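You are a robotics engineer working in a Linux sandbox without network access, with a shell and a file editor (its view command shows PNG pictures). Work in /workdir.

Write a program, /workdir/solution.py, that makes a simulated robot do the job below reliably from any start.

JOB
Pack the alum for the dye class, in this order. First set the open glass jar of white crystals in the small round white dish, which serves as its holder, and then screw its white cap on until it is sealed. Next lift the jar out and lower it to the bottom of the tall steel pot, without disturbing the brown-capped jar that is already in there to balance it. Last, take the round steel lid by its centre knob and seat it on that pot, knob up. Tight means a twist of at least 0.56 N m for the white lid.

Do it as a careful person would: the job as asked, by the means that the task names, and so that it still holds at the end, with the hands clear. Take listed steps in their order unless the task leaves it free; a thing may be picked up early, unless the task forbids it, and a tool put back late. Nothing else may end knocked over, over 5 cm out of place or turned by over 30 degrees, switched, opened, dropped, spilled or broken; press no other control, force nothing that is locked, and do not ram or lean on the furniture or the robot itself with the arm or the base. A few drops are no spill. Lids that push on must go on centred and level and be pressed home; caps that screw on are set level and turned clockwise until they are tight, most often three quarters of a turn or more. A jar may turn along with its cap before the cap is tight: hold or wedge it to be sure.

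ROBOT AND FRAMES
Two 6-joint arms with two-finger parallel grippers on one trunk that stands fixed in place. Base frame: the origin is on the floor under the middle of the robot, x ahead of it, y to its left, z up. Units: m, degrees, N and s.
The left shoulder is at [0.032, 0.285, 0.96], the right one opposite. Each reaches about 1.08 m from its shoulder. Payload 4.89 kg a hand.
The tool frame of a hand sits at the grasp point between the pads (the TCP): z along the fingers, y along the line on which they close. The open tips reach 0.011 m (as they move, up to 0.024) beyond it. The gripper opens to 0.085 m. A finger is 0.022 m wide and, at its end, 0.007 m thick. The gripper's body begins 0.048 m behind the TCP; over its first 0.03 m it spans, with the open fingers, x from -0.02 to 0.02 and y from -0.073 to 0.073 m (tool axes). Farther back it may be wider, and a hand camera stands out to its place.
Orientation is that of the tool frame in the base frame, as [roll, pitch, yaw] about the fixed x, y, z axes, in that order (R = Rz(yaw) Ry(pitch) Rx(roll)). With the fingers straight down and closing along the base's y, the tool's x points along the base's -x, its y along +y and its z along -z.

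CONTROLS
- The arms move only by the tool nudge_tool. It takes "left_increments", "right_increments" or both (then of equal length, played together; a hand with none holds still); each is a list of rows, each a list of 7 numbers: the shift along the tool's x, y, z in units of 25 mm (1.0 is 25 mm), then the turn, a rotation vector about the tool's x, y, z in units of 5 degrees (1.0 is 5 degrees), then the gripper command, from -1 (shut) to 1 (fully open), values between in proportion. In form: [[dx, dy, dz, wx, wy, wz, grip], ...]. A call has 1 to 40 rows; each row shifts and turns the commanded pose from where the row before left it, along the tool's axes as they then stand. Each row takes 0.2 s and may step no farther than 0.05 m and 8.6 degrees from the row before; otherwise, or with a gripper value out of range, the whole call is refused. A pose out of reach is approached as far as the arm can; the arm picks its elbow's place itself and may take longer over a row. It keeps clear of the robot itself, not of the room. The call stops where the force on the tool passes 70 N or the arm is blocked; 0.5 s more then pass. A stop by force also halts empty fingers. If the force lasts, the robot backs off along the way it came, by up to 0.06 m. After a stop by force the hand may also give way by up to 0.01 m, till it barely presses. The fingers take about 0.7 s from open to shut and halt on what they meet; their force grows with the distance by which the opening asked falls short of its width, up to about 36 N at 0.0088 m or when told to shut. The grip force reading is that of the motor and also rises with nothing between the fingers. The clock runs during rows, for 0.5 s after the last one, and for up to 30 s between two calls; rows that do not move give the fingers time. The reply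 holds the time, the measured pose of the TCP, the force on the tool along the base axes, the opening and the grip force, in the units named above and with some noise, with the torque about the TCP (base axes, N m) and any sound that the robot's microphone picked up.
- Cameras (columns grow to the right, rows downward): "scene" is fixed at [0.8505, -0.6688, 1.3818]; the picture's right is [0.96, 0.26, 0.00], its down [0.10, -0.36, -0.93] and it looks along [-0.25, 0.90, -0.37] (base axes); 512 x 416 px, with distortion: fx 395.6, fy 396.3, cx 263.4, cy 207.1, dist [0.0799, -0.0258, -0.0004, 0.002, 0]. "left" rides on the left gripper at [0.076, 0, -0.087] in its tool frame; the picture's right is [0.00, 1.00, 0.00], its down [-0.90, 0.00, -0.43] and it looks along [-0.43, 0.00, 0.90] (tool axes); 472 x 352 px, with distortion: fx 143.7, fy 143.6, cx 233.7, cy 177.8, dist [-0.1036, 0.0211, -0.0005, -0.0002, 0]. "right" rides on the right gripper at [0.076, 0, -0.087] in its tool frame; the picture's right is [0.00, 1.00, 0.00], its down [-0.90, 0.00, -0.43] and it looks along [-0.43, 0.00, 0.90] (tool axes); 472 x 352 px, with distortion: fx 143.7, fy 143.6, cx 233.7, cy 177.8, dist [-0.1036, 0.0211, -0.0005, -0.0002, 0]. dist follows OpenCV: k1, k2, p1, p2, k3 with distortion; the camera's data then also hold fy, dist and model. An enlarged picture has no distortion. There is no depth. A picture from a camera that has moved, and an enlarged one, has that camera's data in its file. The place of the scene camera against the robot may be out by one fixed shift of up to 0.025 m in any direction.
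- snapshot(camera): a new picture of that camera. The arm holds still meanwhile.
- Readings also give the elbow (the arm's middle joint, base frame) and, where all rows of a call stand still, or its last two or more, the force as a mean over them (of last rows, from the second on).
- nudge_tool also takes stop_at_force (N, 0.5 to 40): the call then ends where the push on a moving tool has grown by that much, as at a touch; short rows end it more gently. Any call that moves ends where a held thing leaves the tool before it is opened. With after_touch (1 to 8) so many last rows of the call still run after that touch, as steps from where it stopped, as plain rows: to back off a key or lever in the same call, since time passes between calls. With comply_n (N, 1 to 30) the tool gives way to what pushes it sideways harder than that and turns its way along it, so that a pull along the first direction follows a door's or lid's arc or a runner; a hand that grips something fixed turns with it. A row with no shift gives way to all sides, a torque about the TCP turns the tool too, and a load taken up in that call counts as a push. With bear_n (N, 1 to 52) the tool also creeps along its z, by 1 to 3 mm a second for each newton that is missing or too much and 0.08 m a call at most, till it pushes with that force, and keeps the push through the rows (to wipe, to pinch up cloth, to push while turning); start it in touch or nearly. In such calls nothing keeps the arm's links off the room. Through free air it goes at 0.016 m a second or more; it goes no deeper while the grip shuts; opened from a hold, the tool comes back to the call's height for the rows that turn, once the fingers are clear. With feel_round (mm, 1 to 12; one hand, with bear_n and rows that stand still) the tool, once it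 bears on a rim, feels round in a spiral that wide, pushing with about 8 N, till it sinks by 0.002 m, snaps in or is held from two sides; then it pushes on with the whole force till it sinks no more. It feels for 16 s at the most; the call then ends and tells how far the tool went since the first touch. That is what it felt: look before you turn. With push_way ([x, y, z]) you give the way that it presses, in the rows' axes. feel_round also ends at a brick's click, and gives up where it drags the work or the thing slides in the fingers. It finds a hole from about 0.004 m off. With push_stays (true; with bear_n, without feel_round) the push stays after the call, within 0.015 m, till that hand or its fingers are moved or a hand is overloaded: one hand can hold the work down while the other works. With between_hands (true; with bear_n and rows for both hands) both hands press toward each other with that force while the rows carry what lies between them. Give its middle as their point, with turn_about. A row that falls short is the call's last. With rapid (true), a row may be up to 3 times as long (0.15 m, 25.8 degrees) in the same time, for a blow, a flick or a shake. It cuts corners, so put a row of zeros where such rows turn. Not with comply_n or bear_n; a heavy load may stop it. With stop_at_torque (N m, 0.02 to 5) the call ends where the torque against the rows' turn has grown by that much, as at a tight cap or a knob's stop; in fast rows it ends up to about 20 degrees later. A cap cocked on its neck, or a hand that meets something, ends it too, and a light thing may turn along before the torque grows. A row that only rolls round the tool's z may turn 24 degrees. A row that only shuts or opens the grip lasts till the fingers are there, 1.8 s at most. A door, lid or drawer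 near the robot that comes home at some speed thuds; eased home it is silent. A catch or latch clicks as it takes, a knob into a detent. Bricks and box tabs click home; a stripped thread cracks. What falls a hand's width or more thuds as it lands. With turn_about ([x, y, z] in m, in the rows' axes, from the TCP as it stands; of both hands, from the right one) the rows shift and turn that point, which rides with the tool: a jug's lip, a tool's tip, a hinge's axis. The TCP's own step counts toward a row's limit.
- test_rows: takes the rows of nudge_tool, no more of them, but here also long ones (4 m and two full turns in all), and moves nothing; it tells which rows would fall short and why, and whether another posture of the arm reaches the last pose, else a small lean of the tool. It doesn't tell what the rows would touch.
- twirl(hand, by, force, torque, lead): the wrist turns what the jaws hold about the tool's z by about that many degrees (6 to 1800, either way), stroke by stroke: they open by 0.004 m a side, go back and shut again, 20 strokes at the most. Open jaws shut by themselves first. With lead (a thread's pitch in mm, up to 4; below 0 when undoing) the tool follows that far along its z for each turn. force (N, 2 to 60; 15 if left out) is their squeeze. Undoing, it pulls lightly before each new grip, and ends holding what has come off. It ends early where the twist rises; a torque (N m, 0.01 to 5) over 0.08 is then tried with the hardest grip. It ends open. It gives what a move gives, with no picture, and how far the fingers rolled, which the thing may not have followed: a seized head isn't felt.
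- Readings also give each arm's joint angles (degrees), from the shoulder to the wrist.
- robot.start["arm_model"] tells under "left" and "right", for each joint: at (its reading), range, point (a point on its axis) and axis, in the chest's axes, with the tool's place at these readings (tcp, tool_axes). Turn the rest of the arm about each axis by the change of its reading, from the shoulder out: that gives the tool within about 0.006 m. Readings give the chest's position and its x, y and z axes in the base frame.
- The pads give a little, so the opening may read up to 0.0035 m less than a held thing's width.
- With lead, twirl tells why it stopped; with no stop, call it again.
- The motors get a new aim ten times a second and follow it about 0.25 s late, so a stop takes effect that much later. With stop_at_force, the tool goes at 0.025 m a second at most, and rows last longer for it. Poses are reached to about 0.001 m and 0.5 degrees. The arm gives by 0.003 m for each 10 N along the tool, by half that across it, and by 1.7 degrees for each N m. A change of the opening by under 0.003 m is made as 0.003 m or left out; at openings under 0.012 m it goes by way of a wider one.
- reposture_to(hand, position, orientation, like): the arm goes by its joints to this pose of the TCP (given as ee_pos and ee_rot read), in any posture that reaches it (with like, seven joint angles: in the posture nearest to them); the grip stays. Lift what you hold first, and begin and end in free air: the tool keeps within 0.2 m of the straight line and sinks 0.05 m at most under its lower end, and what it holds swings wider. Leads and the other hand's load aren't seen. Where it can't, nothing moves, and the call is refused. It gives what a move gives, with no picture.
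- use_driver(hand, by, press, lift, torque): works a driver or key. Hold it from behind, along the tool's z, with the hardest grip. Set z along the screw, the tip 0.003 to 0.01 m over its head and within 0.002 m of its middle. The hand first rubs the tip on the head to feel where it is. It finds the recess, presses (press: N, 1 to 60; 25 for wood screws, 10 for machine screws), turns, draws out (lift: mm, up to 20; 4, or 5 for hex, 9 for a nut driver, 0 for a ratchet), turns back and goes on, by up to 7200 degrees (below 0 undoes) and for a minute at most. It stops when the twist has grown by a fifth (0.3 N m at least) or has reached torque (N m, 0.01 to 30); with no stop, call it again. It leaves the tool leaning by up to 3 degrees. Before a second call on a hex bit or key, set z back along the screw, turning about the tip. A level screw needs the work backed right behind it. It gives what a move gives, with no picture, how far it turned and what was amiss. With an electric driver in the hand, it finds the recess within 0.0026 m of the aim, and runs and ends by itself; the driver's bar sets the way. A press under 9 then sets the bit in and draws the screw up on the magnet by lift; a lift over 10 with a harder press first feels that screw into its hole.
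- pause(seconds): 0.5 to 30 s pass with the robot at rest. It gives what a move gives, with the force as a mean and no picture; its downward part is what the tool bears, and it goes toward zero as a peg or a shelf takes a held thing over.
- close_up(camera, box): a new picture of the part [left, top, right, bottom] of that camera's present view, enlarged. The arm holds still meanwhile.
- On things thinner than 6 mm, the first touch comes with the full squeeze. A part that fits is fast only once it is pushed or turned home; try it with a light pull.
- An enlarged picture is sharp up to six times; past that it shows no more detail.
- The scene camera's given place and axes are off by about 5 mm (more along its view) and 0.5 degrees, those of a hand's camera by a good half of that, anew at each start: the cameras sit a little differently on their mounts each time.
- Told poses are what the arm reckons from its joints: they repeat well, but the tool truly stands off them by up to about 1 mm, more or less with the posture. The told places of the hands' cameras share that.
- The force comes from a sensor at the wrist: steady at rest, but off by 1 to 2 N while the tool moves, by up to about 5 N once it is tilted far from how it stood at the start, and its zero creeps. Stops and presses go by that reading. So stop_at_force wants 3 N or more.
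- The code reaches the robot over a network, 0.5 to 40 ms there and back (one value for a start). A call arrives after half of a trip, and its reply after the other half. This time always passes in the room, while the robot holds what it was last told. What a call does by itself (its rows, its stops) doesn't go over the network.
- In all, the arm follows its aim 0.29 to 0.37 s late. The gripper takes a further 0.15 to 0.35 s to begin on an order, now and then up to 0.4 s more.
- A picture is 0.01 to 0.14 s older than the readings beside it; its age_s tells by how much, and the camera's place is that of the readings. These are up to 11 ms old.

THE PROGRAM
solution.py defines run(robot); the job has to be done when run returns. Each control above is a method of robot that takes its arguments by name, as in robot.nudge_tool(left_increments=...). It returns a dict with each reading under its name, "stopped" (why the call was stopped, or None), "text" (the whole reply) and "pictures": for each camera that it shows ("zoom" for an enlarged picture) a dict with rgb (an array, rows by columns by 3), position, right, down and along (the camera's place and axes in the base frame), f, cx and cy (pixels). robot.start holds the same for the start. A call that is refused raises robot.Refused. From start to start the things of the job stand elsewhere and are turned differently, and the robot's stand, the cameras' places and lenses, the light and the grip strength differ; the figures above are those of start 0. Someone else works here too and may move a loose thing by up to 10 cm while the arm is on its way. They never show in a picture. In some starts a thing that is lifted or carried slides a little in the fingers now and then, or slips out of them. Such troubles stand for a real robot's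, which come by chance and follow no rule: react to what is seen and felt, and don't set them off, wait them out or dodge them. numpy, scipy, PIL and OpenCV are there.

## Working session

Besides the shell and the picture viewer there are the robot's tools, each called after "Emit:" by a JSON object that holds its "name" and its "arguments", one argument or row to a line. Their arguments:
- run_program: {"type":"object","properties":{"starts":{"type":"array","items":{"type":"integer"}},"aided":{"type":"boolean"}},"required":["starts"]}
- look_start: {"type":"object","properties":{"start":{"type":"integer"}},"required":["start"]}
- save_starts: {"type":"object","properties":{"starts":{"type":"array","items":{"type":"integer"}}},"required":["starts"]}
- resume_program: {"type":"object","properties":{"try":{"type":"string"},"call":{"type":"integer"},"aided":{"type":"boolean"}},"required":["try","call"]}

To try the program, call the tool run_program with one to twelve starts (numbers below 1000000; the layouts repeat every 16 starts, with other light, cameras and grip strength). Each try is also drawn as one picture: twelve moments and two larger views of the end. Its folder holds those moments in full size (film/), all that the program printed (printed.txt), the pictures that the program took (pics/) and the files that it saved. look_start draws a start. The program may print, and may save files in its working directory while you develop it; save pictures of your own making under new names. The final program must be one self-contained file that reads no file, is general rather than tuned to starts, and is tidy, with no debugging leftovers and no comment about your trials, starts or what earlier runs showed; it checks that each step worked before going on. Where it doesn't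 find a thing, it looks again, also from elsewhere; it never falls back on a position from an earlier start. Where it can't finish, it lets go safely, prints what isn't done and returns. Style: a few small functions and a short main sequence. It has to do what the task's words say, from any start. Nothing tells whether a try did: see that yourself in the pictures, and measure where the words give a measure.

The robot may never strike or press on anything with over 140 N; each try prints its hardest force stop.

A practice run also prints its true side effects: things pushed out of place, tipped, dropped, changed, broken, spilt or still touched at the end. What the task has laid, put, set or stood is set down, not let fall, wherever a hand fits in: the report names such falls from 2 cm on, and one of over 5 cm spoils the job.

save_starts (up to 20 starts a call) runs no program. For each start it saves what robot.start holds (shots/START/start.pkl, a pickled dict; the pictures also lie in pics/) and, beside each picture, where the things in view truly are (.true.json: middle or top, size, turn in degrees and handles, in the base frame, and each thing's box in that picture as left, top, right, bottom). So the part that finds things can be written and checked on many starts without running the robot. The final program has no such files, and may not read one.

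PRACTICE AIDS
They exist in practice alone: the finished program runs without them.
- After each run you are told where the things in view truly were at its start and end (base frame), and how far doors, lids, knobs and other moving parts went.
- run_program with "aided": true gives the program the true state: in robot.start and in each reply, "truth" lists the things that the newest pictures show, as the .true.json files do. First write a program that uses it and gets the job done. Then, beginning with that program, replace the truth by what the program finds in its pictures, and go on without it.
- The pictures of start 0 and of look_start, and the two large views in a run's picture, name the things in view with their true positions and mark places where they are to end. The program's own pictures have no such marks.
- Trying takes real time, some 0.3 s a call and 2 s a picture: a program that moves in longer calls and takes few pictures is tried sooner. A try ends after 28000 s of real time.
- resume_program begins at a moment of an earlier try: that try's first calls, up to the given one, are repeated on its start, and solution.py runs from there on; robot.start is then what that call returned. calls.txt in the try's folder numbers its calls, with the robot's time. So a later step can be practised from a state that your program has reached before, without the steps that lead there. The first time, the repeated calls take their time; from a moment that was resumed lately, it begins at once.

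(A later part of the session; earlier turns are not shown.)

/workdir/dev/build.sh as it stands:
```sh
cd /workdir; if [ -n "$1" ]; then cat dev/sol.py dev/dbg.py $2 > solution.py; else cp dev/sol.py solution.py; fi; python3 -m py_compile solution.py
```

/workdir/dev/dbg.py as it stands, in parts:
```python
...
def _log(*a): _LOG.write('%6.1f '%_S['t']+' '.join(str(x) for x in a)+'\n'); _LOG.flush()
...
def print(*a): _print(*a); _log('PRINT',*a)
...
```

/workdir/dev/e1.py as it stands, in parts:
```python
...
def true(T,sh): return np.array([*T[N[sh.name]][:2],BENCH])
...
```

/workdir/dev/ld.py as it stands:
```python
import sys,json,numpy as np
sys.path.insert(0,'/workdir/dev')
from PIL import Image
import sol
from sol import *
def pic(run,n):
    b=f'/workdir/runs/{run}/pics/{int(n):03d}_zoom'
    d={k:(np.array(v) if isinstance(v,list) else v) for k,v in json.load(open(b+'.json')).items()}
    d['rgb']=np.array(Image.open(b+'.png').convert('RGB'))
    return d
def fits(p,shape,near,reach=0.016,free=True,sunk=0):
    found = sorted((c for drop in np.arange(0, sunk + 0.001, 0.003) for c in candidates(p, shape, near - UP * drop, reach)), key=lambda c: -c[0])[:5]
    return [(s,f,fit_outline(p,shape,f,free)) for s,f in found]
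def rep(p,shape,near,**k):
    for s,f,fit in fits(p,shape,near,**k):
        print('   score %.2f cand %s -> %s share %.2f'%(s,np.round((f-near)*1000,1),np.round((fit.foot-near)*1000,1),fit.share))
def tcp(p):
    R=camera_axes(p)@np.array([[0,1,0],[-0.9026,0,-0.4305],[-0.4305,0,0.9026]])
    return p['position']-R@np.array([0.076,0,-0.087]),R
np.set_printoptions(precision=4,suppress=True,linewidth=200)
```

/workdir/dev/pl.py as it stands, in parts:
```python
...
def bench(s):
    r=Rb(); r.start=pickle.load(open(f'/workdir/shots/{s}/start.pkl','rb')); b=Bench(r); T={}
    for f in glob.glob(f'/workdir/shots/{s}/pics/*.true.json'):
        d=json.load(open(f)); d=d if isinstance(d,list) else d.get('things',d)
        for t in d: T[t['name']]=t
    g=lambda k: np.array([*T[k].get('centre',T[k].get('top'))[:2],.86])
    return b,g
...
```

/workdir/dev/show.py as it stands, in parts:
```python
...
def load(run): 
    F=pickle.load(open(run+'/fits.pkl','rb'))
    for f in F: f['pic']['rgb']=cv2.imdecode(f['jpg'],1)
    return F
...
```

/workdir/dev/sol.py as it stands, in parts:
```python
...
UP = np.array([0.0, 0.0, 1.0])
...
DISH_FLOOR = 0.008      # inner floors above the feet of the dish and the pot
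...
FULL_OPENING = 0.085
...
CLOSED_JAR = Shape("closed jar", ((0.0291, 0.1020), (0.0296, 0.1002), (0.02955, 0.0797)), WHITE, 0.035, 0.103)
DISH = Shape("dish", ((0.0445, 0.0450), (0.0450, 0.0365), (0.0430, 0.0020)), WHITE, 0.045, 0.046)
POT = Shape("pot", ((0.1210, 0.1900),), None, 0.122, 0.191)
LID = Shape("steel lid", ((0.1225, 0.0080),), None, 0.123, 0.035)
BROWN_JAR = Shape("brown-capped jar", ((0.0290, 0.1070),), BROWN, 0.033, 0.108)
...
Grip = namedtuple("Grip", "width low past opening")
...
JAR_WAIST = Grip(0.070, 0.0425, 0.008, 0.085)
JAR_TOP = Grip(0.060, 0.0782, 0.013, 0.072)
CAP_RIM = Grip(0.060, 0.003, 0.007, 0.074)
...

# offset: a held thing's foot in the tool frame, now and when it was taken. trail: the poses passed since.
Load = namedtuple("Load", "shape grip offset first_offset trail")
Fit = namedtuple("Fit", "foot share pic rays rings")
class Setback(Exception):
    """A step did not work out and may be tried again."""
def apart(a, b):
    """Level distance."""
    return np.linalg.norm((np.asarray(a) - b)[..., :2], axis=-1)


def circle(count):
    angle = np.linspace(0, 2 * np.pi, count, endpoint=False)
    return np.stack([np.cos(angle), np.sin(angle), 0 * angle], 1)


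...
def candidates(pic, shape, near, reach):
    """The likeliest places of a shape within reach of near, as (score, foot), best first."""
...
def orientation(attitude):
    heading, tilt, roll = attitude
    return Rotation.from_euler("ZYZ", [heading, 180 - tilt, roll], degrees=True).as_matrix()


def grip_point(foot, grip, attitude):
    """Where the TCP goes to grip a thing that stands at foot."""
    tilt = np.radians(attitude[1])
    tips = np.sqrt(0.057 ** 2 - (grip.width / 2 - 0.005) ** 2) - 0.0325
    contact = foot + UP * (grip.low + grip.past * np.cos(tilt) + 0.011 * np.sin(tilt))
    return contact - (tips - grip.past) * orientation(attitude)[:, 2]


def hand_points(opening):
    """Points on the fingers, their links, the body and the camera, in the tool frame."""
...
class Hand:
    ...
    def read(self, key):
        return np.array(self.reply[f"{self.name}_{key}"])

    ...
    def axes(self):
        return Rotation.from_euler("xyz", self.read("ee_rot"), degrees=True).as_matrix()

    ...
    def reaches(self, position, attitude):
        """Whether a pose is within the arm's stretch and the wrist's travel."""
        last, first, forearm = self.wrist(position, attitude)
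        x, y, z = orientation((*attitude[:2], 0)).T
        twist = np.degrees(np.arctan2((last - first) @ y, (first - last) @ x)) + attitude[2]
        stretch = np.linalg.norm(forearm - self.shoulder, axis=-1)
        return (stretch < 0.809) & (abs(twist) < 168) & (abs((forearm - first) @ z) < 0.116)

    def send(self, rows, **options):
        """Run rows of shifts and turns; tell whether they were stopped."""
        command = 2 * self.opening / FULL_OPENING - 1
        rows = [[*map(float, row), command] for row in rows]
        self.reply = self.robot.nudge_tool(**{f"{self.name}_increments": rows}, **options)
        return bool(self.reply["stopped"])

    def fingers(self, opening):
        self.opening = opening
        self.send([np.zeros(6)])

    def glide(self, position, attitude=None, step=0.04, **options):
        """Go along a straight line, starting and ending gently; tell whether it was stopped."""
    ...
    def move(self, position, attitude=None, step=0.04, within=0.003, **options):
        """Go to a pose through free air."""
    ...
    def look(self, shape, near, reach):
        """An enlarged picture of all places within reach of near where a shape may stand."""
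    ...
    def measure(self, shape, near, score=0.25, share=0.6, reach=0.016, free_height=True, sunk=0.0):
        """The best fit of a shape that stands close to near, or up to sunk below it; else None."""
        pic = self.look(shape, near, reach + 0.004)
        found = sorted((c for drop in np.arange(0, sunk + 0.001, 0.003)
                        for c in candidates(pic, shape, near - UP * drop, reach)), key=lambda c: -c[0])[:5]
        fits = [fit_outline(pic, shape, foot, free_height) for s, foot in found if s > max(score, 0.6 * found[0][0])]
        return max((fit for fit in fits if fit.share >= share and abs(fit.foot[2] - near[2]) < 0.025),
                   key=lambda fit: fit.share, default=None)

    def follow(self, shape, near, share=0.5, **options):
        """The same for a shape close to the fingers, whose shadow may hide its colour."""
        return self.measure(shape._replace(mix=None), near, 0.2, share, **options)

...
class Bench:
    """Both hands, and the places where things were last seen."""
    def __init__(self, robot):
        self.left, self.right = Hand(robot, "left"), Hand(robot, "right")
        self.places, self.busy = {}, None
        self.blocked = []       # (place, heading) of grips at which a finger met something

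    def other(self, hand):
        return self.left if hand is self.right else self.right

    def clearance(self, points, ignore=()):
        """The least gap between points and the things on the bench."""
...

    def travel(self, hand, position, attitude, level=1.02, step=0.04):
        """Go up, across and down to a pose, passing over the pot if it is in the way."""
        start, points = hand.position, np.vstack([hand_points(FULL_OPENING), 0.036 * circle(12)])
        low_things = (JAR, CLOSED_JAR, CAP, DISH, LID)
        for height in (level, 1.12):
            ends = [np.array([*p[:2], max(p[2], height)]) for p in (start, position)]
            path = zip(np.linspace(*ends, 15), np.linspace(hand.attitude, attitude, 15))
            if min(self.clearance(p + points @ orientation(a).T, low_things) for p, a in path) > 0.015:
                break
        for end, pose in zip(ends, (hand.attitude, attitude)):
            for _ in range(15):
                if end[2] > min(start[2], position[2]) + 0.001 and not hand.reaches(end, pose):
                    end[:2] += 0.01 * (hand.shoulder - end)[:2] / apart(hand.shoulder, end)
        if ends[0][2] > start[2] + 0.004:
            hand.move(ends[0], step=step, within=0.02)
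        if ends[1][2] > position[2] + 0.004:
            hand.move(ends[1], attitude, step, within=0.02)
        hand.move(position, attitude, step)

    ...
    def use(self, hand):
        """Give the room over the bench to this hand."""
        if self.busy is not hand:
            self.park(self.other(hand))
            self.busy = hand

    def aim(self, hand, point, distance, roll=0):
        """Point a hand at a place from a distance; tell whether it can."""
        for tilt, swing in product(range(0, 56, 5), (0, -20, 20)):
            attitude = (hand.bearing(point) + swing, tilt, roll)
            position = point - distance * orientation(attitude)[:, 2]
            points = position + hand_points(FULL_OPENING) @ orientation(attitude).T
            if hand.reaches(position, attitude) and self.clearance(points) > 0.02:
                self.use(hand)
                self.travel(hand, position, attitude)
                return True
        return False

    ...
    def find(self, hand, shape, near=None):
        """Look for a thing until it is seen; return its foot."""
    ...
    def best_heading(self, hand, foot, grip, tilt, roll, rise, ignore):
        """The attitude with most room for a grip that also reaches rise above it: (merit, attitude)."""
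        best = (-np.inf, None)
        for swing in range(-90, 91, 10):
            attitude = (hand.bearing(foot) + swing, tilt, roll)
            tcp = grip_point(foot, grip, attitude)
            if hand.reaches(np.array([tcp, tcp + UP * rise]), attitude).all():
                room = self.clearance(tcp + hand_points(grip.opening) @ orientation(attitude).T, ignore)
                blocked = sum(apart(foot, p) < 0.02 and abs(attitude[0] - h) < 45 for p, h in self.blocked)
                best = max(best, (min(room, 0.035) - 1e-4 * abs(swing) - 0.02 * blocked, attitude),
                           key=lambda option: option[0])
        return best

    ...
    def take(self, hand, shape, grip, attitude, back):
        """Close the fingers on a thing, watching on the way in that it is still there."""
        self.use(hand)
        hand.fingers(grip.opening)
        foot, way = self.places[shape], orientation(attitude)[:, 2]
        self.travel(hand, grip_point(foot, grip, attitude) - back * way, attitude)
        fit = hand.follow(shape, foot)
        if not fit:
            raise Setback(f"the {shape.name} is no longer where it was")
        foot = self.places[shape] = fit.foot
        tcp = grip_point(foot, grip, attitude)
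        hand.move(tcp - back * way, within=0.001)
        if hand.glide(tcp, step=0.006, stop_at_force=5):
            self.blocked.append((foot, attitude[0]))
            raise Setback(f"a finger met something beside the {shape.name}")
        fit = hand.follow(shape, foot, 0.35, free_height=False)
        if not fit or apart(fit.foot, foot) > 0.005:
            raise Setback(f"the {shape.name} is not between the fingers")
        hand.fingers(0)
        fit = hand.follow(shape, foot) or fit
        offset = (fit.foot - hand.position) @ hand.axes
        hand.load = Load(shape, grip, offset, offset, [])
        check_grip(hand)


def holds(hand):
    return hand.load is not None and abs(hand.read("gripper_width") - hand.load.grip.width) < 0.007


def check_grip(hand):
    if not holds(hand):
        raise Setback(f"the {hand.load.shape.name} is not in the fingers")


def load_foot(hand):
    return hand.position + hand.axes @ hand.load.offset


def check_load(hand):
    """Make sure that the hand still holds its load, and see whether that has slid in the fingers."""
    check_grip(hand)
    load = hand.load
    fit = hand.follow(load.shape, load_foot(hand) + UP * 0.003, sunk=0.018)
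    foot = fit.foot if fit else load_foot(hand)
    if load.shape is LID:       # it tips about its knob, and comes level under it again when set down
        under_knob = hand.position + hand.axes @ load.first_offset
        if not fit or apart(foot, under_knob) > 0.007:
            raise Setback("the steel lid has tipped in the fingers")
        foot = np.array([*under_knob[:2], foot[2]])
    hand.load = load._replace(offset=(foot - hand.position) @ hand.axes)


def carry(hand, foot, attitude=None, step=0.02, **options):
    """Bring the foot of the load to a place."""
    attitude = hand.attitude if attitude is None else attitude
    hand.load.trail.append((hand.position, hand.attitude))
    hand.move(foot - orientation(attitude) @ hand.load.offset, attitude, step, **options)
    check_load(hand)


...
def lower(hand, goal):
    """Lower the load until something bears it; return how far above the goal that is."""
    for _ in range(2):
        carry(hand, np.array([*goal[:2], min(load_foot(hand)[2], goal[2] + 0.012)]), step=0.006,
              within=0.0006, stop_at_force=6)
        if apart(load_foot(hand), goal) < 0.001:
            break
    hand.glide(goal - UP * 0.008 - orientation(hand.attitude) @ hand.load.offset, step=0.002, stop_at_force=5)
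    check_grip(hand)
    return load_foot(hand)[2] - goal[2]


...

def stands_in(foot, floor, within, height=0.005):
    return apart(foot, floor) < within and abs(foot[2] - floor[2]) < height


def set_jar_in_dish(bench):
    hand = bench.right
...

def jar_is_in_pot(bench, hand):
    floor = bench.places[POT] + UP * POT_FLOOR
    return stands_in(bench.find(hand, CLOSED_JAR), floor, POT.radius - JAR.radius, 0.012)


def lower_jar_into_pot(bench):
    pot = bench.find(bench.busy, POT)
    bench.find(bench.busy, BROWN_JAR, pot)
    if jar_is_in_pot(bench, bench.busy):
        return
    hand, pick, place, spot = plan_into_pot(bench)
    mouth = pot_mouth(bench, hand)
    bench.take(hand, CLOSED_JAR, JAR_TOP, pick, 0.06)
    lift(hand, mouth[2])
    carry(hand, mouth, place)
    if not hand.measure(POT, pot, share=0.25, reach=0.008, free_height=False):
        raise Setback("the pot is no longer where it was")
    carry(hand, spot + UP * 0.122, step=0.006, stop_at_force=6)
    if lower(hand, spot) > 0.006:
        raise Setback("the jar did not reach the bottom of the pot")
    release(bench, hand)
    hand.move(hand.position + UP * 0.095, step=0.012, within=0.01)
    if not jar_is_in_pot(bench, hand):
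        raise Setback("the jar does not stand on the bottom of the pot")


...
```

```bash
cd /workdir && python3 - <<'EOF'
p='dev/sol.py'
s=open(p).read()
def rep(a,b):
    global s
    assert s.count(a)==1,(s.count(a),a)
    s=s.replace(a,b)
rep('JAR_TOP = Grip(0.060, 0.0782,','JAR_TOP = Grip(0.060, 0.0795,')
rep('''# offset: a held thing's foot in the tool frame, now and when it was taken. trail: the poses passed since.
Load = namedtuple("Load", "shape grip offset first_offset trail")''','''# offset: a held thing's foot in the tool frame. trail: the poses passed since it was taken.
Load = namedtuple("Load", "shape grip offset trail")''')
rep('''        """The best fit of a shape that stands close to near, or up to sunk below it; else None."""
        pic = self.look(shape, near, reach + 0.004)
''','''        """The best fit of a shape that stands close to near, or up to sunk below it; else None."""
        pic = self.look(shape, near, reach + sunk / 2 + 0.004)
''')
rep('''        return max((fit for fit in fits if fit.share >= share and abs(fit.foot[2] - near[2]) < 0.025),
                   key=lambda fit: fit.share, default=None)
''','''        return max((fit for fit in fits if fit.share >= share and stands_at(fit.foot, near, reach, 0.025)),
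                   key=lambda fit: fit.share, default=None)
''')
rep('''def stands_in(foot, floor, within, height=0.005):
    return apart(foot, floor) < within and abs(foot[2] - floor[2]) < height


''','')
rep('''def circle(count):''','''def stands_at(foot, place, within, height=0.005):
    return apart(foot, place) < within and abs(foot[2] - place[2]) < height


def circle(count):''')
s=s.replace('stands_in(','stands_at(')
rep('''        self.blocked = []       # (place, heading) of grips at which a finger met something
''','''        self.failed = []        # (place, heading) of grips that did not work, to come from another side
''')
rep('''                blocked = sum(apart(foot, p) < 0.02 and abs(attitude[0] - h) < 45 for p, h in self.blocked)
                best = max(best, (min(room, 0.035) - 1e-4 * abs(swing) - 0.02 * blocked, attitude),
''','''                failures = sum(apart(foot, p) < 0.02 and abs(attitude[0] - h) < 45 for p, h in self.failed)
                best = max(best, (min(room, 0.035) / (1 + failures) - 1e-4 * abs(swing), attitude),
''')
a=s.index("        self.use(hand)\n        hand.fingers(grip.opening)")
b=s.index("def holds(hand):")
s=s[:a]+'''        foot = self.places[shape]
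        tcp = grip_point(foot, grip, attitude)
        self.failed.append((foot, attitude[0]))
        self.use(hand)
        hand.fingers(grip.opening)
        self.travel(hand, tcp - back * orientation(attitude)[:, 2], attitude)
        fit = hand.follow(shape, foot, 0.4)
        if not fit or apart(fit.foot, foot) > 0.006:
            raise Setback(f"the {shape.name} is no longer where it was")
        hand.move(tcp, step=0.006, stop_at_force=5)
        fit = hand.follow(shape, foot, 0.35)
        if not fit or apart(fit.foot, foot) > 0.006:
            raise Setback(f"the {shape.name} is not between the fingers")
        hand.fingers(0)
        fit = hand.follow(shape, fit.foot, reach=0.007) or fit
        hand.load = Load(shape, grip, (fit.foot - hand.position) @ hand.axes, [])
        check_grip(hand)
        self.failed.pop()


'''+s[b:]
a=s.index("def check_load(hand):")
b=s.index("def carry(hand")
s=s[:a]+'''def check_load(hand):
    """Make sure that the hand still holds its load, and see how far that has slid down in the fingers."""
    check_grip(hand)
    shape, foot = hand.load.shape, load_foot(hand)
    fit = hand.follow(shape, foot + UP * 0.003, reach=0.007 if shape is LID else 0.003, sunk=0.018)
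    if fit:
        hand.load = hand.load._replace(offset=(np.array([*foot[:2], fit.foot[2]]) - hand.position) @ hand.axes)
    elif shape is LID:
        raise Setback("the steel lid has tipped in the fingers")


'''+s[b:]
rep('''    for _ in range(2):
        carry(hand, np.array([*goal[:2], min(load_foot(hand)[2], goal[2] + 0.012)]), step=0.006,
              within=0.0006, stop_at_force=6)
        if apart(load_foot(hand), goal) < 0.001:
            break
''','''    carry(hand, np.array([*goal[:2], min(load_foot(hand)[2], goal[2] + 0.012)]), step=0.006,
          within=0.0006, stop_at_force=6)
''')
rep('''def jar_is_in_pot(bench, hand):''','''def right_leaning_jar(bench):
    """If the jar has fallen askew into the dish, take it by the cap and turn it upright."""
    floor = bench.places[DISH] + UP * DISH_FLOOR
    bench.aim(bench.busy, floor + UP * CLOSED_JAR.height, 0.17)
    score, under_cap = candidates(bench.busy.look(CLOSED_JAR, floor, 0.06), CLOSED_JAR, floor, 0.06)[0]
    if score < 0.25 or apart(under_cap, floor) < 0.025:
        return
    hand = min(bench.left, bench.right, key=lambda h: apart(h.shoulder, floor))
    way, tcp = (under_cap - floor) / apart(under_cap, floor), under_cap + UP * 0.103
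    heading = (np.degrees(np.arctan2(way[1], way[0])) + 90) % 180 - 90
    askew, upright = ((heading, np.copysign(12, way[0]) * side, 0) for side in (-1, 1))
    bench.use(hand)
    hand.fingers(FULL_OPENING)
    bench.travel(hand, tcp + UP * 0.06, askew)
    hand.move(tcp, step=0.006, stop_at_force=5)
    hand.fingers(0)
    foot = under_cap - 0.05 * way + UP * 0.021
    offset = (foot - hand.position) @ hand.axes
    for ahead, rise, attitude in ((0.010, 0.010, askew), (0.016, -0.008, upright), (0.016, -0.025, upright)):
        hand.glide(foot + ahead * way + rise * UP - orientation(attitude) @ offset, attitude, 0.004, stop_at_force=8)
    hand.fingers(FULL_OPENING)
    hand.move(hand.position + UP * 0.05, step=0.012, within=0.01)
    raise Setback("the jar was leaning in the dish")


def jar_is_in_pot(bench, hand):''')
rep('''    pot = bench.find(bench.busy, POT)
    bench.find(bench.busy, BROWN_JAR, pot)
''','''    right_leaning_jar(bench)
    pot = bench.find(bench.busy, POT)
    bench.find(bench.busy, BROWN_JAR, pot)
''')
open(p,'w').write(s)
EOF
awk 'length>120' dev/sol.py; python3 -m pyflakes dev/sol.py; cat > /tmp/c.py <<'EOF'
import sys,pickle,json,glob; sys.path.insert(0,'/workdir/dev')
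from ld import *
class R: pass
for st in range(16):
    r=R(); r.start=pickle.load(open(f'/workdir/shots/{st}/start.pkl','rb')); b=Bench(r)
    T={}
    for f in glob.glob(f'/workdir/shots/{st}/pics/*.true.json'):
        j=json.load(open(f))
        for t in (j if isinstance(j,list) else j.get('things',[])):
            if 'centre' in t: T[t['name']]=np.array([*t['centre'][:2],.86])
    if 'weighing dish' not in T: print(st,list(T)); continue
    floor=T['weighing dish']+UP*.008; b.places={POT:T['mordant pot']}
    hand=min(b.left,b.right,key=lambda h: apart(h.shoulder,floor)); out=''
    for a in range(-180,180,30):
        way=np.array([np.cos(np.radians(a+1)),np.sin(np.radians(a+1)),0]); tcp=floor+.042*way+UP*.103
        heading=(a+1+90)%180-90
        askew,upright=((heading,np.copysign(12,way[0])*side,0) for side in (-1,1))
        t2=floor+UP*.11+.015*way
        ok=hand.reaches(tcp+UP*.06,askew)&hand.reaches(tcp,askew)&hand.reaches(t2,upright)
        room=min(b.clearance(p+hand_points(.085)@orientation(at).T) for p,at in ((tcp,askew),(tcp+UP*.06,askew),(t2,upright)))
        out+=' %4d%s'%(room*1000,' ' if ok else '!')
    print('%2d'%st,hand.name[0],floor[:2],out)
EOF
python3 /tmp/c.py
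```

```text
0 ['alum jar', 'mordant pot', 'stock pot lid']
1 ['alum jar', 'mordant pot', 'stock pot lid']
2 ['alum jar', 'mordant pot', 'stock pot lid']
3 ['alum jar', 'mordant pot', 'stock pot lid']
4 ['alum jar', 'mordant pot', 'stock pot lid']
5 ['alum jar', 'mordant pot', 'stock pot lid']
6 ['alum jar', 'mordant pot', 'stock pot lid']
7 ['alum jar', 'mordant pot', 'stock pot lid']
8 ['alum jar', 'mordant pot', 'stock pot lid']
9 ['alum jar', 'mordant pot', 'stock pot lid']
10 ['alum jar', 'mordant pot', 'stock pot lid']
11 ['alum jar', 'mordant pot', 'stock pot lid']
12 ['alum jar', 'mordant pot', 'stock pot lid']
13 ['alum jar', 'mordant pot', 'stock pot lid']
14 ['alum jar', 'mordant pot', 'stock pot lid']
15 ['alum jar', 'mordant pot', 'stock pot lid']
python3.13: No module named pyflakes
```

```bash
cd /workdir && python3 - <<'EOF'
s=open('/tmp/c.py').read()
s=s.replace("if 'centre' in t: T[t['name']]=np.array([*t['centre'][:2],.86])","T[t['name']]=np.array([*(t.get('centre') or t.get('top') or t.get('middle'))[:2],.86])")
open('/tmp/c.py','w').write(s)
EOF
python3 /tmp/c.py
```

```text
 0 l [0.687 0.059]    23    28     7     1     0    -1     0    -1    -1     6    23    23 
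 1 r [ 0.669 -0.004]    71    59    54    31    26    14    28    33    54    60    71    71 
 2 r [ 0.618 -0.096]    88    94    76    70    46    37    31    46    57    73    84    88 
 3 l [0.618 0.013]    89    95    76    70    47    37    33    46    60    74    86    89 
 4 l [0.75  0.061]    11    16    -2    -1    -1!   -2!   -2!   -2     0    -1    13    11 
 5 r [ 0.619 -0.041]    99    97    84    70    56    43    46    56    80    86   104    99 
 6 r [ 0.737 -0.043]    23    29     7     1     0    -1     0!   -2!   -2!    5    23    23 
 7 l [0.634 0.079]    93    86    77    59    51    36    43    51    76    81    97    93 
 8 r [ 0.622 -0.031]    86    91    73    66    43    33    30    43    59    71    85    86 
 9 r [ 0.61  -0.046]   106   105    91    79    63    50    52    63    85    93   110   106 
10 l [0.618 0.045]    88    92    75    71    46    38    31    45    55    72    82    87 
11 l [0.688 0.132]    91    83    75    56    49    34    42    49    74    79    94    91 
12 r [ 0.63  -0.092]    77    83    64    58    34    25    21    34    47    61    74    77 
13 l [0.614 0.074]   109   104    94    78    67    52    58    67    91    96   114   109 
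14 l [0.65  0.163]    72    67    56    40    30    16    22    30    54    60    77    72 
15 r [ 0.724 -0.048]    34    40    20    14    -2     0     4    -1!    4    17    32    34 
```

```bash
cd /workdir && python3 - <<'EOF'
p='dev/sol.py'
s=open(p).read()
def rep(a,b):
    global s
    assert s.count(a)==1,(s.count(a),a)
    s=s.replace(a,b)
rep('''    def travel(self, hand, position''','''    def has_room(self, hand, position, attitude, gap, ignore=()):
        """Whether the open hand reaches a pose, and keeps a gap to the things there."""
        points = position + hand_points(FULL_OPENING) @ orientation(attitude).T
        return hand.reaches(position, attitude) and self.clearance(points, ignore) > gap

    def travel(self, hand, position''')
rep('''            points = position + hand_points(FULL_OPENING) @ orientation(attitude).T
            if hand.reaches(position, attitude) and self.clearance(points) > 0.02:
''','''            if self.has_room(hand, position, attitude, 0.02):
''')
a=s.index("def right_leaning_jar"); b=s.index("def jar_is_in_pot")
s=s[:a]+'''def righting_poses(under_cap, way):
    """For a jar that leans along way: grip its cap, ease its foot off the rim, turn it, set it down."""
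    heading = (np.degrees(np.arctan2(way[1], way[0])) + 90) % 180 - 90
    askew, upright = ((heading, np.copysign(12, way[0]) * side, 0) for side in (-1, 1))
    foot = under_cap - 0.05 * way + UP * 0.021
    offset = (foot - under_cap - UP * CLOSED_JAR.height) @ orientation(askew)
    return [(foot + ahead * way + rise * UP - orientation(attitude) @ offset, attitude) for ahead, rise, attitude
            in ((0, 0, askew), (0.010, 0.010, askew), (0.016, -0.008, upright), (0.016, -0.025, upright))]


def right_leaning_jar(bench):
    """If the jar has fallen askew into the dish, take it by the cap and turn it upright."""
    floor = bench.places[DISH] + UP * DISH_FLOOR
    bench.aim(bench.busy, floor + UP * CLOSED_JAR.height, 0.17)
    score, under_cap = candidates(bench.busy.look(CLOSED_JAR, floor, 0.06), CLOSED_JAR, floor, 0.06)[0]
    if score < 0.25 or apart(under_cap, floor) < 0.025:
        return
    poses = righting_poses(under_cap, (under_cap - floor) / apart(under_cap, floor))
    for hand in (bench.busy, bench.other(bench.busy)):
        if all(bench.has_room(hand, *pose, 0.008, (CLOSED_JAR, DISH)) for pose in poses):
            bench.use(hand)
            hand.fingers(FULL_OPENING)
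            bench.travel(hand, poses[0][0] + UP * 0.06, poses[0][1])
            hand.move(*poses[0], step=0.006, stop_at_force=5)
            hand.fingers(0)
            for pose in poses[1:]:
                hand.glide(*pose, step=0.004, stop_at_force=8)
            hand.fingers(FULL_OPENING)
            hand.move(hand.position + UP * 0.05, step=0.012, within=0.01)
            raise Setback("the jar was leaning in the dish")


'''+s[b:]
open(p,'w').write(s)
EOF
awk 'length>120' dev/sol.py
cat > dev/fault3.py <<'EOF'


# ======== fault injection: the closed jar is let go askew over the dish, in several directions ========
_dirs=[100,200,-60,20]
_lift0=lift
def lift(hand,level):
    if hand.load.shape is CLOSED_JAR and _dirs:
        a=np.radians(_dirs.pop(0)); _log('!!!!! askew',np.degrees(a))
        dish=np.array([*_T['weighing dish'].get('centre',_T['weighing dish'].get('top'))[:2],.86])
        _lift0(hand,.912)
        hand.move(dish+UP*.052-0.009*np.array([np.cos(a),np.sin(a),0])-hand.axes@hand.load.offset,within=.001)
        hand.fingers(.08); hand.load=None; hand.send([np.zeros(6)]*3)
        _log('!!!!! jar',_T['alum jar'])
        raise Setback('test')
    return _lift0(hand,level)
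_att2=attempt
def attempt(b,name,step):
    if step is lower_jar_into_pot:
        for _ in range(3):
            if _att2(b,name,step): return True
        return False
    return _att2(b,name,step)
EOF
sh dev/build.sh dbg dev/fault3.py
```

```text
(no output)
```

Emit:
{"name": "run_program", "arguments": {
  "starts": [1020,1024],
  "aided": true
}}

```text
start 1020: the program ran to its end; ended at 650 s after 335 calls; force stops 0; side effects: none; picture: runs/024_start1020/film.png
truly, at the start (base frame, m): alum jar middle [0.631, -0.255, 0.909], turned 101.0 degrees; weighing dish top [0.63, -0.092, 0.868], turned 124.0 degrees; mordant pot middle [0.887, -0.13, 0.956], turned -91.0 degrees; stock pot lid middle [0.821, 0.226, 0.89], turned -94.0 degrees
truly, at the end (base frame, m): alum jar middle [0.919, -0.166, 0.914], turned 57.0 degrees; weighing dish top [0.627, -0.096, 0.868], turned 122.0 degrees; mordant pot middle [0.887, -0.13, 0.956], turned -91.0 degrees; stock pot lid middle [0.886, -0.129, 1.074], turned -110.0 degrees; tongs middle [0.665, 0.654, 0.875], turned -90.0 degrees; right hot plate heat dial middle [0.774, 0.565, 0.903], turned to 210.0 degrees (shut 210.0, open 0.0)
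truly, parts that move: right hot plate heat dial turns from 210 (shut) to 0 (open) degrees: 210 at the start, 210 to 210 on the way, 210 at the end; woad dye bottle pump slides from 0 (shut) to 13 (open) mm: -0 at the start, -0 to -0 on the way, -0 at the end; weld dye bottle pump slides from 0 (shut) to 13 (open) mm: -0 at the start, -0 to -0 on the way, -0 at the end; dye bench second drawer slides from 0 (shut) to 340 (open) mm: 0 at the start, 0 to 0 on the way, 0 at the end; kitchen scale tare button slides from 0 (shut) to 2 (open) mm: -0 at the start, -0 to -0 on the way, -0 at the end; dye bench third drawer slides from 0 (shut) to 340 (open) mm: 0 at the start, 0 to 0 on the way, 0 at the end; small spray bottle trigger turns from 0 (shut) to 20 (open) degrees: -0 at the start, -0 to -0 on the way, -0 at the end; madder dye bottle pump slides from 0 (shut) to 13 (open) mm: -0 at the start, -0 to -0 on the way, -0 at the end
The cap is sealed with a twist of 0.83 N m.
Setback in lowering the jar into the pot: test
Setback in lowering the jar into the pot: test
Setback in lowering the jar into the pot: the jar was leaning in the dish
Setback in lowering the jar into the pot: test
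Setback in lowering the jar into the pot: test
Setback in seating the lid on the pot: the steel lid is no longer where it was
The alum is packed.

start 1024: the program ran to its end; ended at 618 s after 323 calls; force stops 0; side effects: none; picture: runs/024_start1024/film.png
truly, at the start (base frame, m): alum jar middle [0.619, -0.065, 0.909], turned 104.0 degrees; weighing dish top [0.687, 0.059, 0.868], turned 27.0 degrees; mordant pot middle [0.887, 0.02, 0.956], turned -91.0 degrees; stock pot lid middle [0.746, 0.407, 0.89], turned -71.0 degrees
truly, at the end (base frame, m): weighing dish top [0.68, 0.06, 0.868], turned 26.0 degrees; mordant pot middle [0.887, 0.02, 0.956], turned -91.0 degrees; stock pot lid middle [0.887, 0.02, 1.074], turned -99.0 degrees; kitchen scale tare button middle [0.684, -0.405, 0.879], slid to -0.0 (shut 0.0, open 0.002); sponge middle [0.7, -0.61, 0.876]; kitchen scale middle [0.77, -0.35, 0.869], turned -90.0 degrees
truly, parts that move: woad dye bottle pump slides from 0 (shut) to 13 (open) mm: -0 at the start, -0 to -0 on the way, -0 at the end; kitchen scale tare button slides from 0 (shut) to 2 (open) mm: -0 at the start, -0 to -0 on the way, -0 at the end; dye bench second drawer slides from 0 (shut) to 340 (open) mm: 0 at the start, 0 to 0 on the way, 0 at the end; weld dye bottle pump slides from 0 (shut) to 13 (open) mm: -0 at the start, -0 to -0 on the way, -0 at the end; dye bench third drawer slides from 0 (shut) to 340 (open) mm: 0 at the start, 0 to 0 on the way, 0 at the end; small spray bottle trigger turns from 0 (shut) to 20 (open) degrees: -0 at the start, -0 to -0 on the way, -0 at the end; madder dye bottle pump slides from 0 (shut) to 13 (open) mm: -0 at the start, -0 to -0 on the way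, -0 at the end; right hot plate heat dial turns from 210 (shut) to 0 (open) degrees: 210 at the start, 210 to 210 on the way, 210 at the end
The cap is sealed with a twist of 0.82 N m.
Setback in lowering the jar into the pot: test
Setback in lowering the jar into the pot: test
Setback in lowering the jar into the pot: the jar was leaning in the dish
Setback in lowering the jar into the pot: test
Setback in lowering the jar into the pot: test
The alum is packed.
```

```bash
cd /workdir && for s in 1020 1024; do echo == $s; grep '!!!!! jar' runs/024_start$s/log.txt | cut -c1-230; awk '/askew 200/{f=1} f{print} /jar was leaning/{if(f){c=1}} c{n++; if(n>18) exit}' runs/024_start$s/log.txt | grep -v "fit.*pot" | cut -c1-190 | tail -36; done
```

```text
== 1020
 296.7 !!!!! jar {'name': 'alum jar', 'centre': [0.629, -0.095, 0.949], 'size': [0.07, 0.07, 0.098], 'yaw': 135.0, 'tilt': 5, 'foot_top_z': [0.896, 1.001]}
 341.2 !!!!! jar {'name': 'alum jar', 'centre': [0.619, -0.098, 0.927], 'size': [0.07, 0.07, 0.098], 'yaw': 130.0, 'tilt': 27, 'foot_top_z': [0.864, 0.99]}
 407.7 !!!!! jar {'name': 'alum jar', 'centre': [0.625, -0.094, 0.917], 'size': [0.07, 0.07, 0.098], 'yaw': 115.0, 'tilt': 0, 'foot_top_z': [0.868, 0.966]}
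 452.6 !!!!! jar {'name': 'alum jar', 'centre': [0.626, -0.097, 0.917], 'size': [0.07, 0.07, 0.098], 'yaw': 104.0, 'tilt': 0, 'foot_top_z': [0.868, 0.966]}
 339.9 #188 R 1  [0.6353, -0.0903, 1.0139] [179.7, -30.3, -2.0] F [0.5, -1.0, 0.2] Tz 0.04 w 0.08 q 103.3 -158.3  
 341.2 #189 R 3  [0.6353, -0.0903, 1.0139] [179.7, -30.3, -2.0] F [0.7, -1.0, 0.0] Tz 0.04 w 0.08 q 103.3 -158.3  
 341.2 !!!!! jar {'name': 'alum jar', 'centre': [0.619, -0.098, 0.927], 'size': [0.07, 0.07, 0.098], 'yaw': 130.0, 'tilt': 27, 'foot_top_z': [0.864, 0.99]}
 341.2 PRINT Setback in lowering the jar into the pot: test
 341.2 == let_go
 342.2 #190 R 2  [0.6353, -0.0905, 1.0199] [-179.9, -30.0, -1.7] F [0.8, -1.4, -0.6] Tz 0.07 w 0.08 q 102.9 -158.8  
 348.1 #191 R 26  [0.6326, -0.0914, 1.0811] [-165.1, 0.1, -82.2] F [0.7, -0.5, -0.1] Tz 0.01 w 0.08 q 87.3 -79.0  
 353.9 #192 R 26  [0.6317, -0.0904, 1.1416] [-179.9, 0.1, -161.5] F [0.4, 0.0, 0.0] Tz 0.0 w 0.08 q 64.5 -0.2  
 353.9    wide #193 closed jar [(0.73, [0.601, -0.108, 0.869]), (0.12, [0.661, -0.065, 0.869]), (0.12, [0.621, -0.101, 0.869])]
 355.0 #194 R 1  [0.6316, -0.0904, 1.1417] [-179.9, 0.1, -161.5] F [0.2, -0.2, -0.1] Tz 0.0 w 0.0848 q 64.5 -0.2  
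 356.9 #195 R 6  [0.6005, -0.1077, 1.032] [179.9, 12.0, -150.9] F [0.5, -0.2, 0.4] Tz 0.02 w 0.0848 q 96.8 -12.3  
 361.0 #196 R 17 {'stop_at_force': 5} [0.6007, -0.1075, 0.9714] [179.9, 12.0, -150.9] F [0.4, -0.5, -0.1] Tz 0.02 w 0.0848 q 102.1 -12.3  
 363.0 #197 R 1  [0.6007, -0.1075, 0.9716] [179.9, 11.9, -150.9] F [0.3, -0.3, 0.6] Tz 0.01 w 0.0588 q 102.1 -12.3  
 365.1 #198 R 7 {'stop_at_force': 8} [0.5934, -0.1124, 0.9808] [179.9, 11.9, -150.9] F [0.7, 1.1, -2.6] Tz -0.02 w 0.0588 q 102.8 -12.6  
 368.3 #199 R 13 {'stop_at_force': 8} [0.6196, -0.0975, 0.9773] [180.0, -11.7, -150.3] F [-1.1, 0.4, -1.7] Tz 0.02 w 0.0588 q 75.8 -10.7  
 370.2 #200 R 8 {'stop_at_force': 8} [0.6195, -0.0976, 0.9669] [-179.9, -12.2, -150.8] F [0.0, -0.4, -1.6] Tz -0.01 w 0.0588 q 76.2 -10.2 STOP stopped in row 7 (right hand): the force on the
 371.5 #201 R 1  [0.6195, -0.0976, 0.967] [-179.9, -12.2, -150.8] F [-0.4, -0.1, 0.6] Tz 0.01 w 0.0852 q 76.2 -10.2  
 373.7 #202 R 8  [0.6196, -0.0978, 1.0167] [-179.9, -12.2, -150.8] F [-0.7, -0.3, 0.0] Tz 0.0 w 0.0852 q 71.1 -10.1  
 373.7 PRINT Setback in lowering the jar into the pot: the jar was leaning in the dish
 373.7 == let_go
 375.6 #203 R 6  [0.6303, -0.0913, 1.1423] [-180.0, 0.5, -161.9] F [-0.5, 0.3, -0.3] Tz 0.0 w 0.0852 q 65.2 0.2  
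 375.6    wide #204 closed jar [(0.68, [0.623, -0.098, 0.869]), (0.17, [0.607, -0.107, 0.869]), (0.09, [0.637, -0.087, 0.869])]
 378.3 #205 R 10  [0.8159, -0.1428, 1.2547] [179.8, 19.5, -169.4] F [0.7, -0.2, -0.6] Tz 0.0 w 0.0852 q 30.1 -0.1  
 379.6 #207 R 3  [0.8122, -0.1432, 1.2573] [-179.9, 15.1, -169.3] F [0.7, -0.6, 0.2] Tz 0.03 w 0.0852 q 17.4 -0.1  
 379.6    wide #208 brown-capped jar [(0.67, [0.894, -0.071, 0.86]), (0.28, [0.908, -0.057, 0.86]), (0.25, [0.87, -0.065, 0.86])]
 379.6    fit #209 brown-capped jar free score 0.66 share 0.85 [ 0.8923 -0.0709  0.8586] err [ 0.3  0.1 -1.4] tilt 0
 382.4 #210 R 10  [0.6315, -0.0911, 1.139] [-179.9, 0.3, -162.3] F [-0.3, -0.2, 0.4] Tz 0.01 w 0.0852 q 65.4 0.6  
 382.4    fit #211 closed jar free score 0.67 share 0.97 [ 0.624  -0.0968  0.8669] err [ 1.   1.2 -1.1] tilt 0
 382.4 == plan_into_pot -> ['right', [-2.0791, 30.0, -180.0], [-49.4588, 30.0, -180.0], [0.9187, -0.167, 0.8649]]
 384.2 #212 R 1  [0.6318, -0.0913, 1.1389] [-179.9, 0.2, -161.8] F [0.3, -0.1, 0.6] Tz 0.01 w 0.0724 q 65.3 0.1  
 390.1 #213 R 26  [0.6114, -0.0928, 1.0789] [-165.0, -0.1, -82.4] F [0.5, -0.5, 0.5] Tz 0.02 w 0.0724 q 90.7 -78.1  
 395.9 #214 R 26  [0.5911, -0.0961, 1.0199] [-179.9, -29.9, -1.8] F [0.4, -1.2, -0.3] Tz 0.07 w 0.0724 q 109.1 -157.5  
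 395.9    fit #215 closed jar* free score 0.64 share 0.66 [ 0.6224 -0.098   0.8736] err [-0.6  0.   5.6] tilt 0
 400.0 #216 R 16 {'stop_at_force': 5} [0.6209, -0.0969, 0.9674] [-179.9, -29.9, -2.3] F [0.6, -1.0, 0.0] Tz 0.06 w 0.0724 q 109.0 -158.2  
 400.0    fit #217 closed jar* free score 0.67 share 0.86 [ 0.6237 -0.0976  0.8659] err [ 0.7  0.4 -2.1] tilt 0
 401.9 #218 R 1  [0.6209, -0.0971, 0.9685] [-179.8, -30.0, -2.3] F [0.4, -1.3, 0.1] Tz 0.06 w 0.0588 q 109.0 -158.2  
== 1024
 304.9 !!!!! jar {'name': 'alum jar', 'centre': [0.688, 0.059, 0.917], 'size': [0.07, 0.07, 0.098], 'yaw': 99.0, 'tilt': 0, 'foot_top_z': [0.868, 0.966]}
 349.0 !!!!! jar {'name': 'alum jar', 'centre': [0.674, 0.058, 0.929], 'size': [0.07, 0.07, 0.098], 'yaw': 101.0, 'tilt': 30, 'foot_top_z': [0.866, 0.992]}
 416.3 !!!!! jar {'name': 'alum jar', 'centre': [0.681, 0.061, 0.917], 'size': [0.07, 0.07, 0.098], 'yaw': 100.0, 'tilt': 0, 'foot_top_z': [0.868, 0.966]}
 461.0 !!!!! jar {'name': 'alum jar', 'centre': [0.679, 0.059, 0.917], 'size': [0.07, 0.07, 0.098], 'yaw': 118.0, 'tilt': 0, 'foot_top_z': [0.868, 0.966]}
 347.7 #191 L 1  [0.6916, 0.0641, 1.0123] [-179.6, -29.7, -39.5] F [0.5, -0.3, -0.4] Tz 0.01 w 0.0809 q 95.8 158.2  
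 349.0 #192 L 3  [0.6916, 0.0641, 1.0122] [-179.6, -29.6, -39.6] F [0.3, 0.2, -0.6] Tz 0.0 w 0.0809 q 95.8 158.2  
 349.0 !!!!! jar {'name': 'alum jar', 'centre': [0.674, 0.058, 0.929], 'size': [0.07, 0.07, 0.098], 'yaw': 101.0, 'tilt': 30, 'foot_top_z': [0.866, 0.992]}
 349.0 PRINT Setback in lowering the jar into the pot: test
 349.0 == let_go
 350.1 #193 L 2  [0.6917, 0.0641, 1.0201] [179.8, -30.1, -39.3] F [0.1, 0.1, -0.5] Tz 0.0 w 0.0809 q 95.6 158.3  
 355.9 #194 L 26  [0.6893, 0.0614, 1.0801] [-164.8, -0.2, -119.0] F [0.4, 0.3, -0.7] Tz -0.02 w 0.0809 q 76.8 79.4  
 361.8 #195 L 26  [0.6869, 0.058, 1.1411] [179.8, 0.1, 160.6] F [0.1, -0.3, 0.0] Tz -0.02 w 0.0809 q 49.2 0.0  
 361.8    wide #196 closed jar [(0.72, [0.649, 0.059, 0.868]), (0.12, [0.712, 0.099, 0.868]), (0.09, [0.73, 0.099, 0.868])]
 363.1 #197 L 1  [0.6869, 0.058, 1.1411] [179.8, 0.1, 160.6] F [-0.2, -0.2, -0.1] Tz -0.02 w 0.0853 q 49.2 0.0  
 365.4 #198 L 8  [0.6481, 0.0593, 1.0306] [179.9, 11.8, -180.0] F [0.4, 0.0, 0.5] Tz 0.0 w 0.0853 q 83.7 21.5  
 369.4 #199 L 16 {'stop_at_force': 5} [0.6487, 0.0586, 0.9704] [-179.8, 12.2, -179.9] F [0.0, -0.3, 0.6] Tz 0.0 w 0.0853 q 89.3 21.5  
 371.5 #200 L 1  [0.6487, 0.0584, 0.9708] [-179.7, 12.2, -179.9] F [0.4, 0.0, 0.3] Tz -0.01 w 0.0592 q 89.3 21.5  
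 373.6 #201 L 7 {'stop_at_force': 8} [0.6386, 0.0593, 0.9803] [180.0, 11.7, -180.0] F [0.9, -0.4, -2.0] Tz -0.01 w 0.0592 q 89.7 21.8  
 376.9 #202 L 13 {'stop_at_force': 8} [0.6706, 0.0577, 0.9769] [179.9, -11.8, 179.9] F [-0.3, -0.5, -1.8] Tz -0.02 w 0.0592 q 62.5 18.1  
 378.9 #203 L 8 {'stop_at_force': 8} [0.6701, 0.0583, 0.9673] [179.8, -11.8, 179.9] F [-0.4, -0.1, 0.9] Tz 0.0 w 0.0592 q 63.6 18.1 STOP stopped in row 7 (left hand): the force on the tool c
 380.1 #204 L 1  [0.6701, 0.0583, 0.9673] [179.8, -11.8, 179.9] F [-0.5, -0.3, 0.4] Tz 0.0 w 0.0853 q 63.6 18.1  
 382.4 #205 L 8  [0.6703, 0.0585, 1.0173] [-179.8, -12.1, -179.7] F [-0.1, -0.3, -0.1] Tz -0.01 w 0.0853 q 57.9 18.3  
 382.4 PRINT Setback in lowering the jar into the pot: the jar was leaning in the dish
 382.4 == let_go
 384.7 #206 L 8  [0.6866, 0.0583, 1.1406] [179.8, -0.2, 160.6] F [0.1, -0.3, -0.3] Tz -0.01 w 0.0853 q 48.9 0.0  
 384.7    wide #207 closed jar [(0.69, [0.677, 0.06, 0.868]), (0.17, [0.665, 0.073, 0.868]), (0.13, [0.719, 0.109, 0.868])]
 386.8 #208 L 7  [0.7984, 0.0478, 1.2477] [180.0, 24.9, 162.6] F [0.1, 0.0, -0.7] Tz 0.0 w 0.0853 q 35.6 0.1  
 388.2 #210 L 3  [0.7882, 0.0503, 1.2487] [-179.9, 20.3, 162.7] F [0.4, 0.2, -0.1] Tz -0.02 w 0.0853 q 29.1 0.1  
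 388.2    wide #211 brown-capped jar [(0.69, [0.89, 0.08, 0.859]), (0.32, [0.824, 0.036, 0.859]), (0.27, [0.915, 0.074, 0.859])]
 388.2    fit #212 brown-capped jar free score 0.72 share 0.93 [0.889  0.0791 0.8599] err [-3.   0.1 -0.1] tilt 0
 390.4 #213 L 7  [0.6865, 0.0604, 1.1382] [-180.0, -0.1, 160.4] F [0.1, -0.5, 0.2] Tz 0.01 w 0.0853 q 49.8 -0.4  
 390.4    fit #214 closed jar free score 0.67 share 0.96 [0.6789 0.0596 0.8665] err [-1.1  0.6 -1.5] tilt 0
 390.4 == plan_into_pot -> ['left', [-39.4316, 30.0, -180.0], [-47.4651, 30.0, -180.0], [0.9089, -0.018, 0.8642]]
 392.3 #215 L 1  [0.6866, 0.0604, 1.1383] [-180.0, -0.1, 160.4] F [0.4, -0.3, 0.3] Tz 0.0 w 0.0719 q 49.7 -0.4  
 398.2 #216 L 26  [0.6704, 0.0697, 1.079] [-165.1, -0.1, -119.3] F [0.7, 0.3, -0.1] Tz -0.01 w 0.0719 q 80.6 78.9  
 404.0 #217 L 26  [0.6537, 0.0806, 1.0199] [-179.8, -29.8, -39.1] F [0.4, -0.7, 0.4] Tz 0.04 w 0.0719 q 102.5 158.0  
 404.0    fit #218 closed jar* free score 0.66 share 0.89 [0.6788 0.0588 0.868 ] err [-1.2 -0.2 -0. ] tilt 0
 408.2 #219 L 17 {'stop_at_force': 5} [0.6764, 0.0617, 0.9676] [-179.8, -30.3, -39.6] F [0.4, -0.1, 0.1] Tz 0.0 w 0.0719 q 101.4 158.6  
 408.2    fit #220 closed jar* free score 0.57 share 0.85 [0.6789 0.0584 0.8677] err [-1.1 -0.6 -0.3] tilt 0
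 410.4 #221 L 1  [0.6763, 0.0616, 0.9677] [180.0, -30.3, -39.6] F [0.3, -0.3, 0.4] Tz 0.02 w 0.0589 q 101.4 158.6  
```

```bash
cd /workdir; cp dev/sol.py dev/sol_v6.py; cat > dev/e7.py <<'EOF'
# margins of each kind of check, from log.txt
import sys,glob,re,numpy as np
from collections import defaultdict
S=defaultdict(list)
for f in sorted(sum((glob.glob(f'/workdir/runs/{p}_*/log.txt') for p in sys.argv[1:]),[])):
    step='';w={'L':.085,'R':.085};h='R';best={}
    for l in open(f):
        if '=====' in l: step=l.split('=====')[1].split()[0][:4]+' '+l.split()[4][:3]
        m=re.search(r'#\d+ ([LR]) .* w ([\d.]+) ',l)
        if m: h=m[1]; w[h]=float(m[2])
        m=re.search(r'fit #(\d+) (.*) (free|fixed) score ([-\d.]+) share ([\d.]+) \[.*?\] (?:err \[(.*?)\])?',l)
        if m:
            held='held' if min(abs(w[h]-x) for x in(.0395,.0588,.0685))<.0022 else 'open'
            k=(step,m[2],m[3],held); v=(float(m[4]),float(m[5]),np.array(m[6].split(),float) if m[6] else np.zeros(3),f.split('/')[-2][4:].replace('start','')+'#'+m[1])
            if m[1] not in best or v[1]>best[m[1]][1][1]: best[m[1]]=(k,v)
    for k,v in best.values(): S[k].append(v)
for k,v in S.items():
    sc=sorted(x[0] for x in v); sh=sorted(v,key=lambda x:x[1]); e=np.array([x[2] for x in v])
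    print('%-42s n%4d score %s med %.2f | share %s med %.2f %s| xy90 %.1f z90 %.1f'%(' '.join(k),len(v),sc[:3],np.median(sc),[x[1] for x in sh[:4]],sh[len(sh)//2][1],sh[0][3],np.percentile(np.hypot(e[:,0],e[:,1]),90),np.percentile(abs(e[:,2]),90)))
EOF
python3 dev/e7.py 013 015 021 024
```

```text
Traceback (most recent call last):
  File "/workdir/dev/e7.py", line 8, in <module>
    if '=====' in l: step=l.split('=====')[1].split()[0][:4]+' '+l.split()[4][:3]
                                                                 ~~~~~~~~~^^^
IndexError: list index out of range
```

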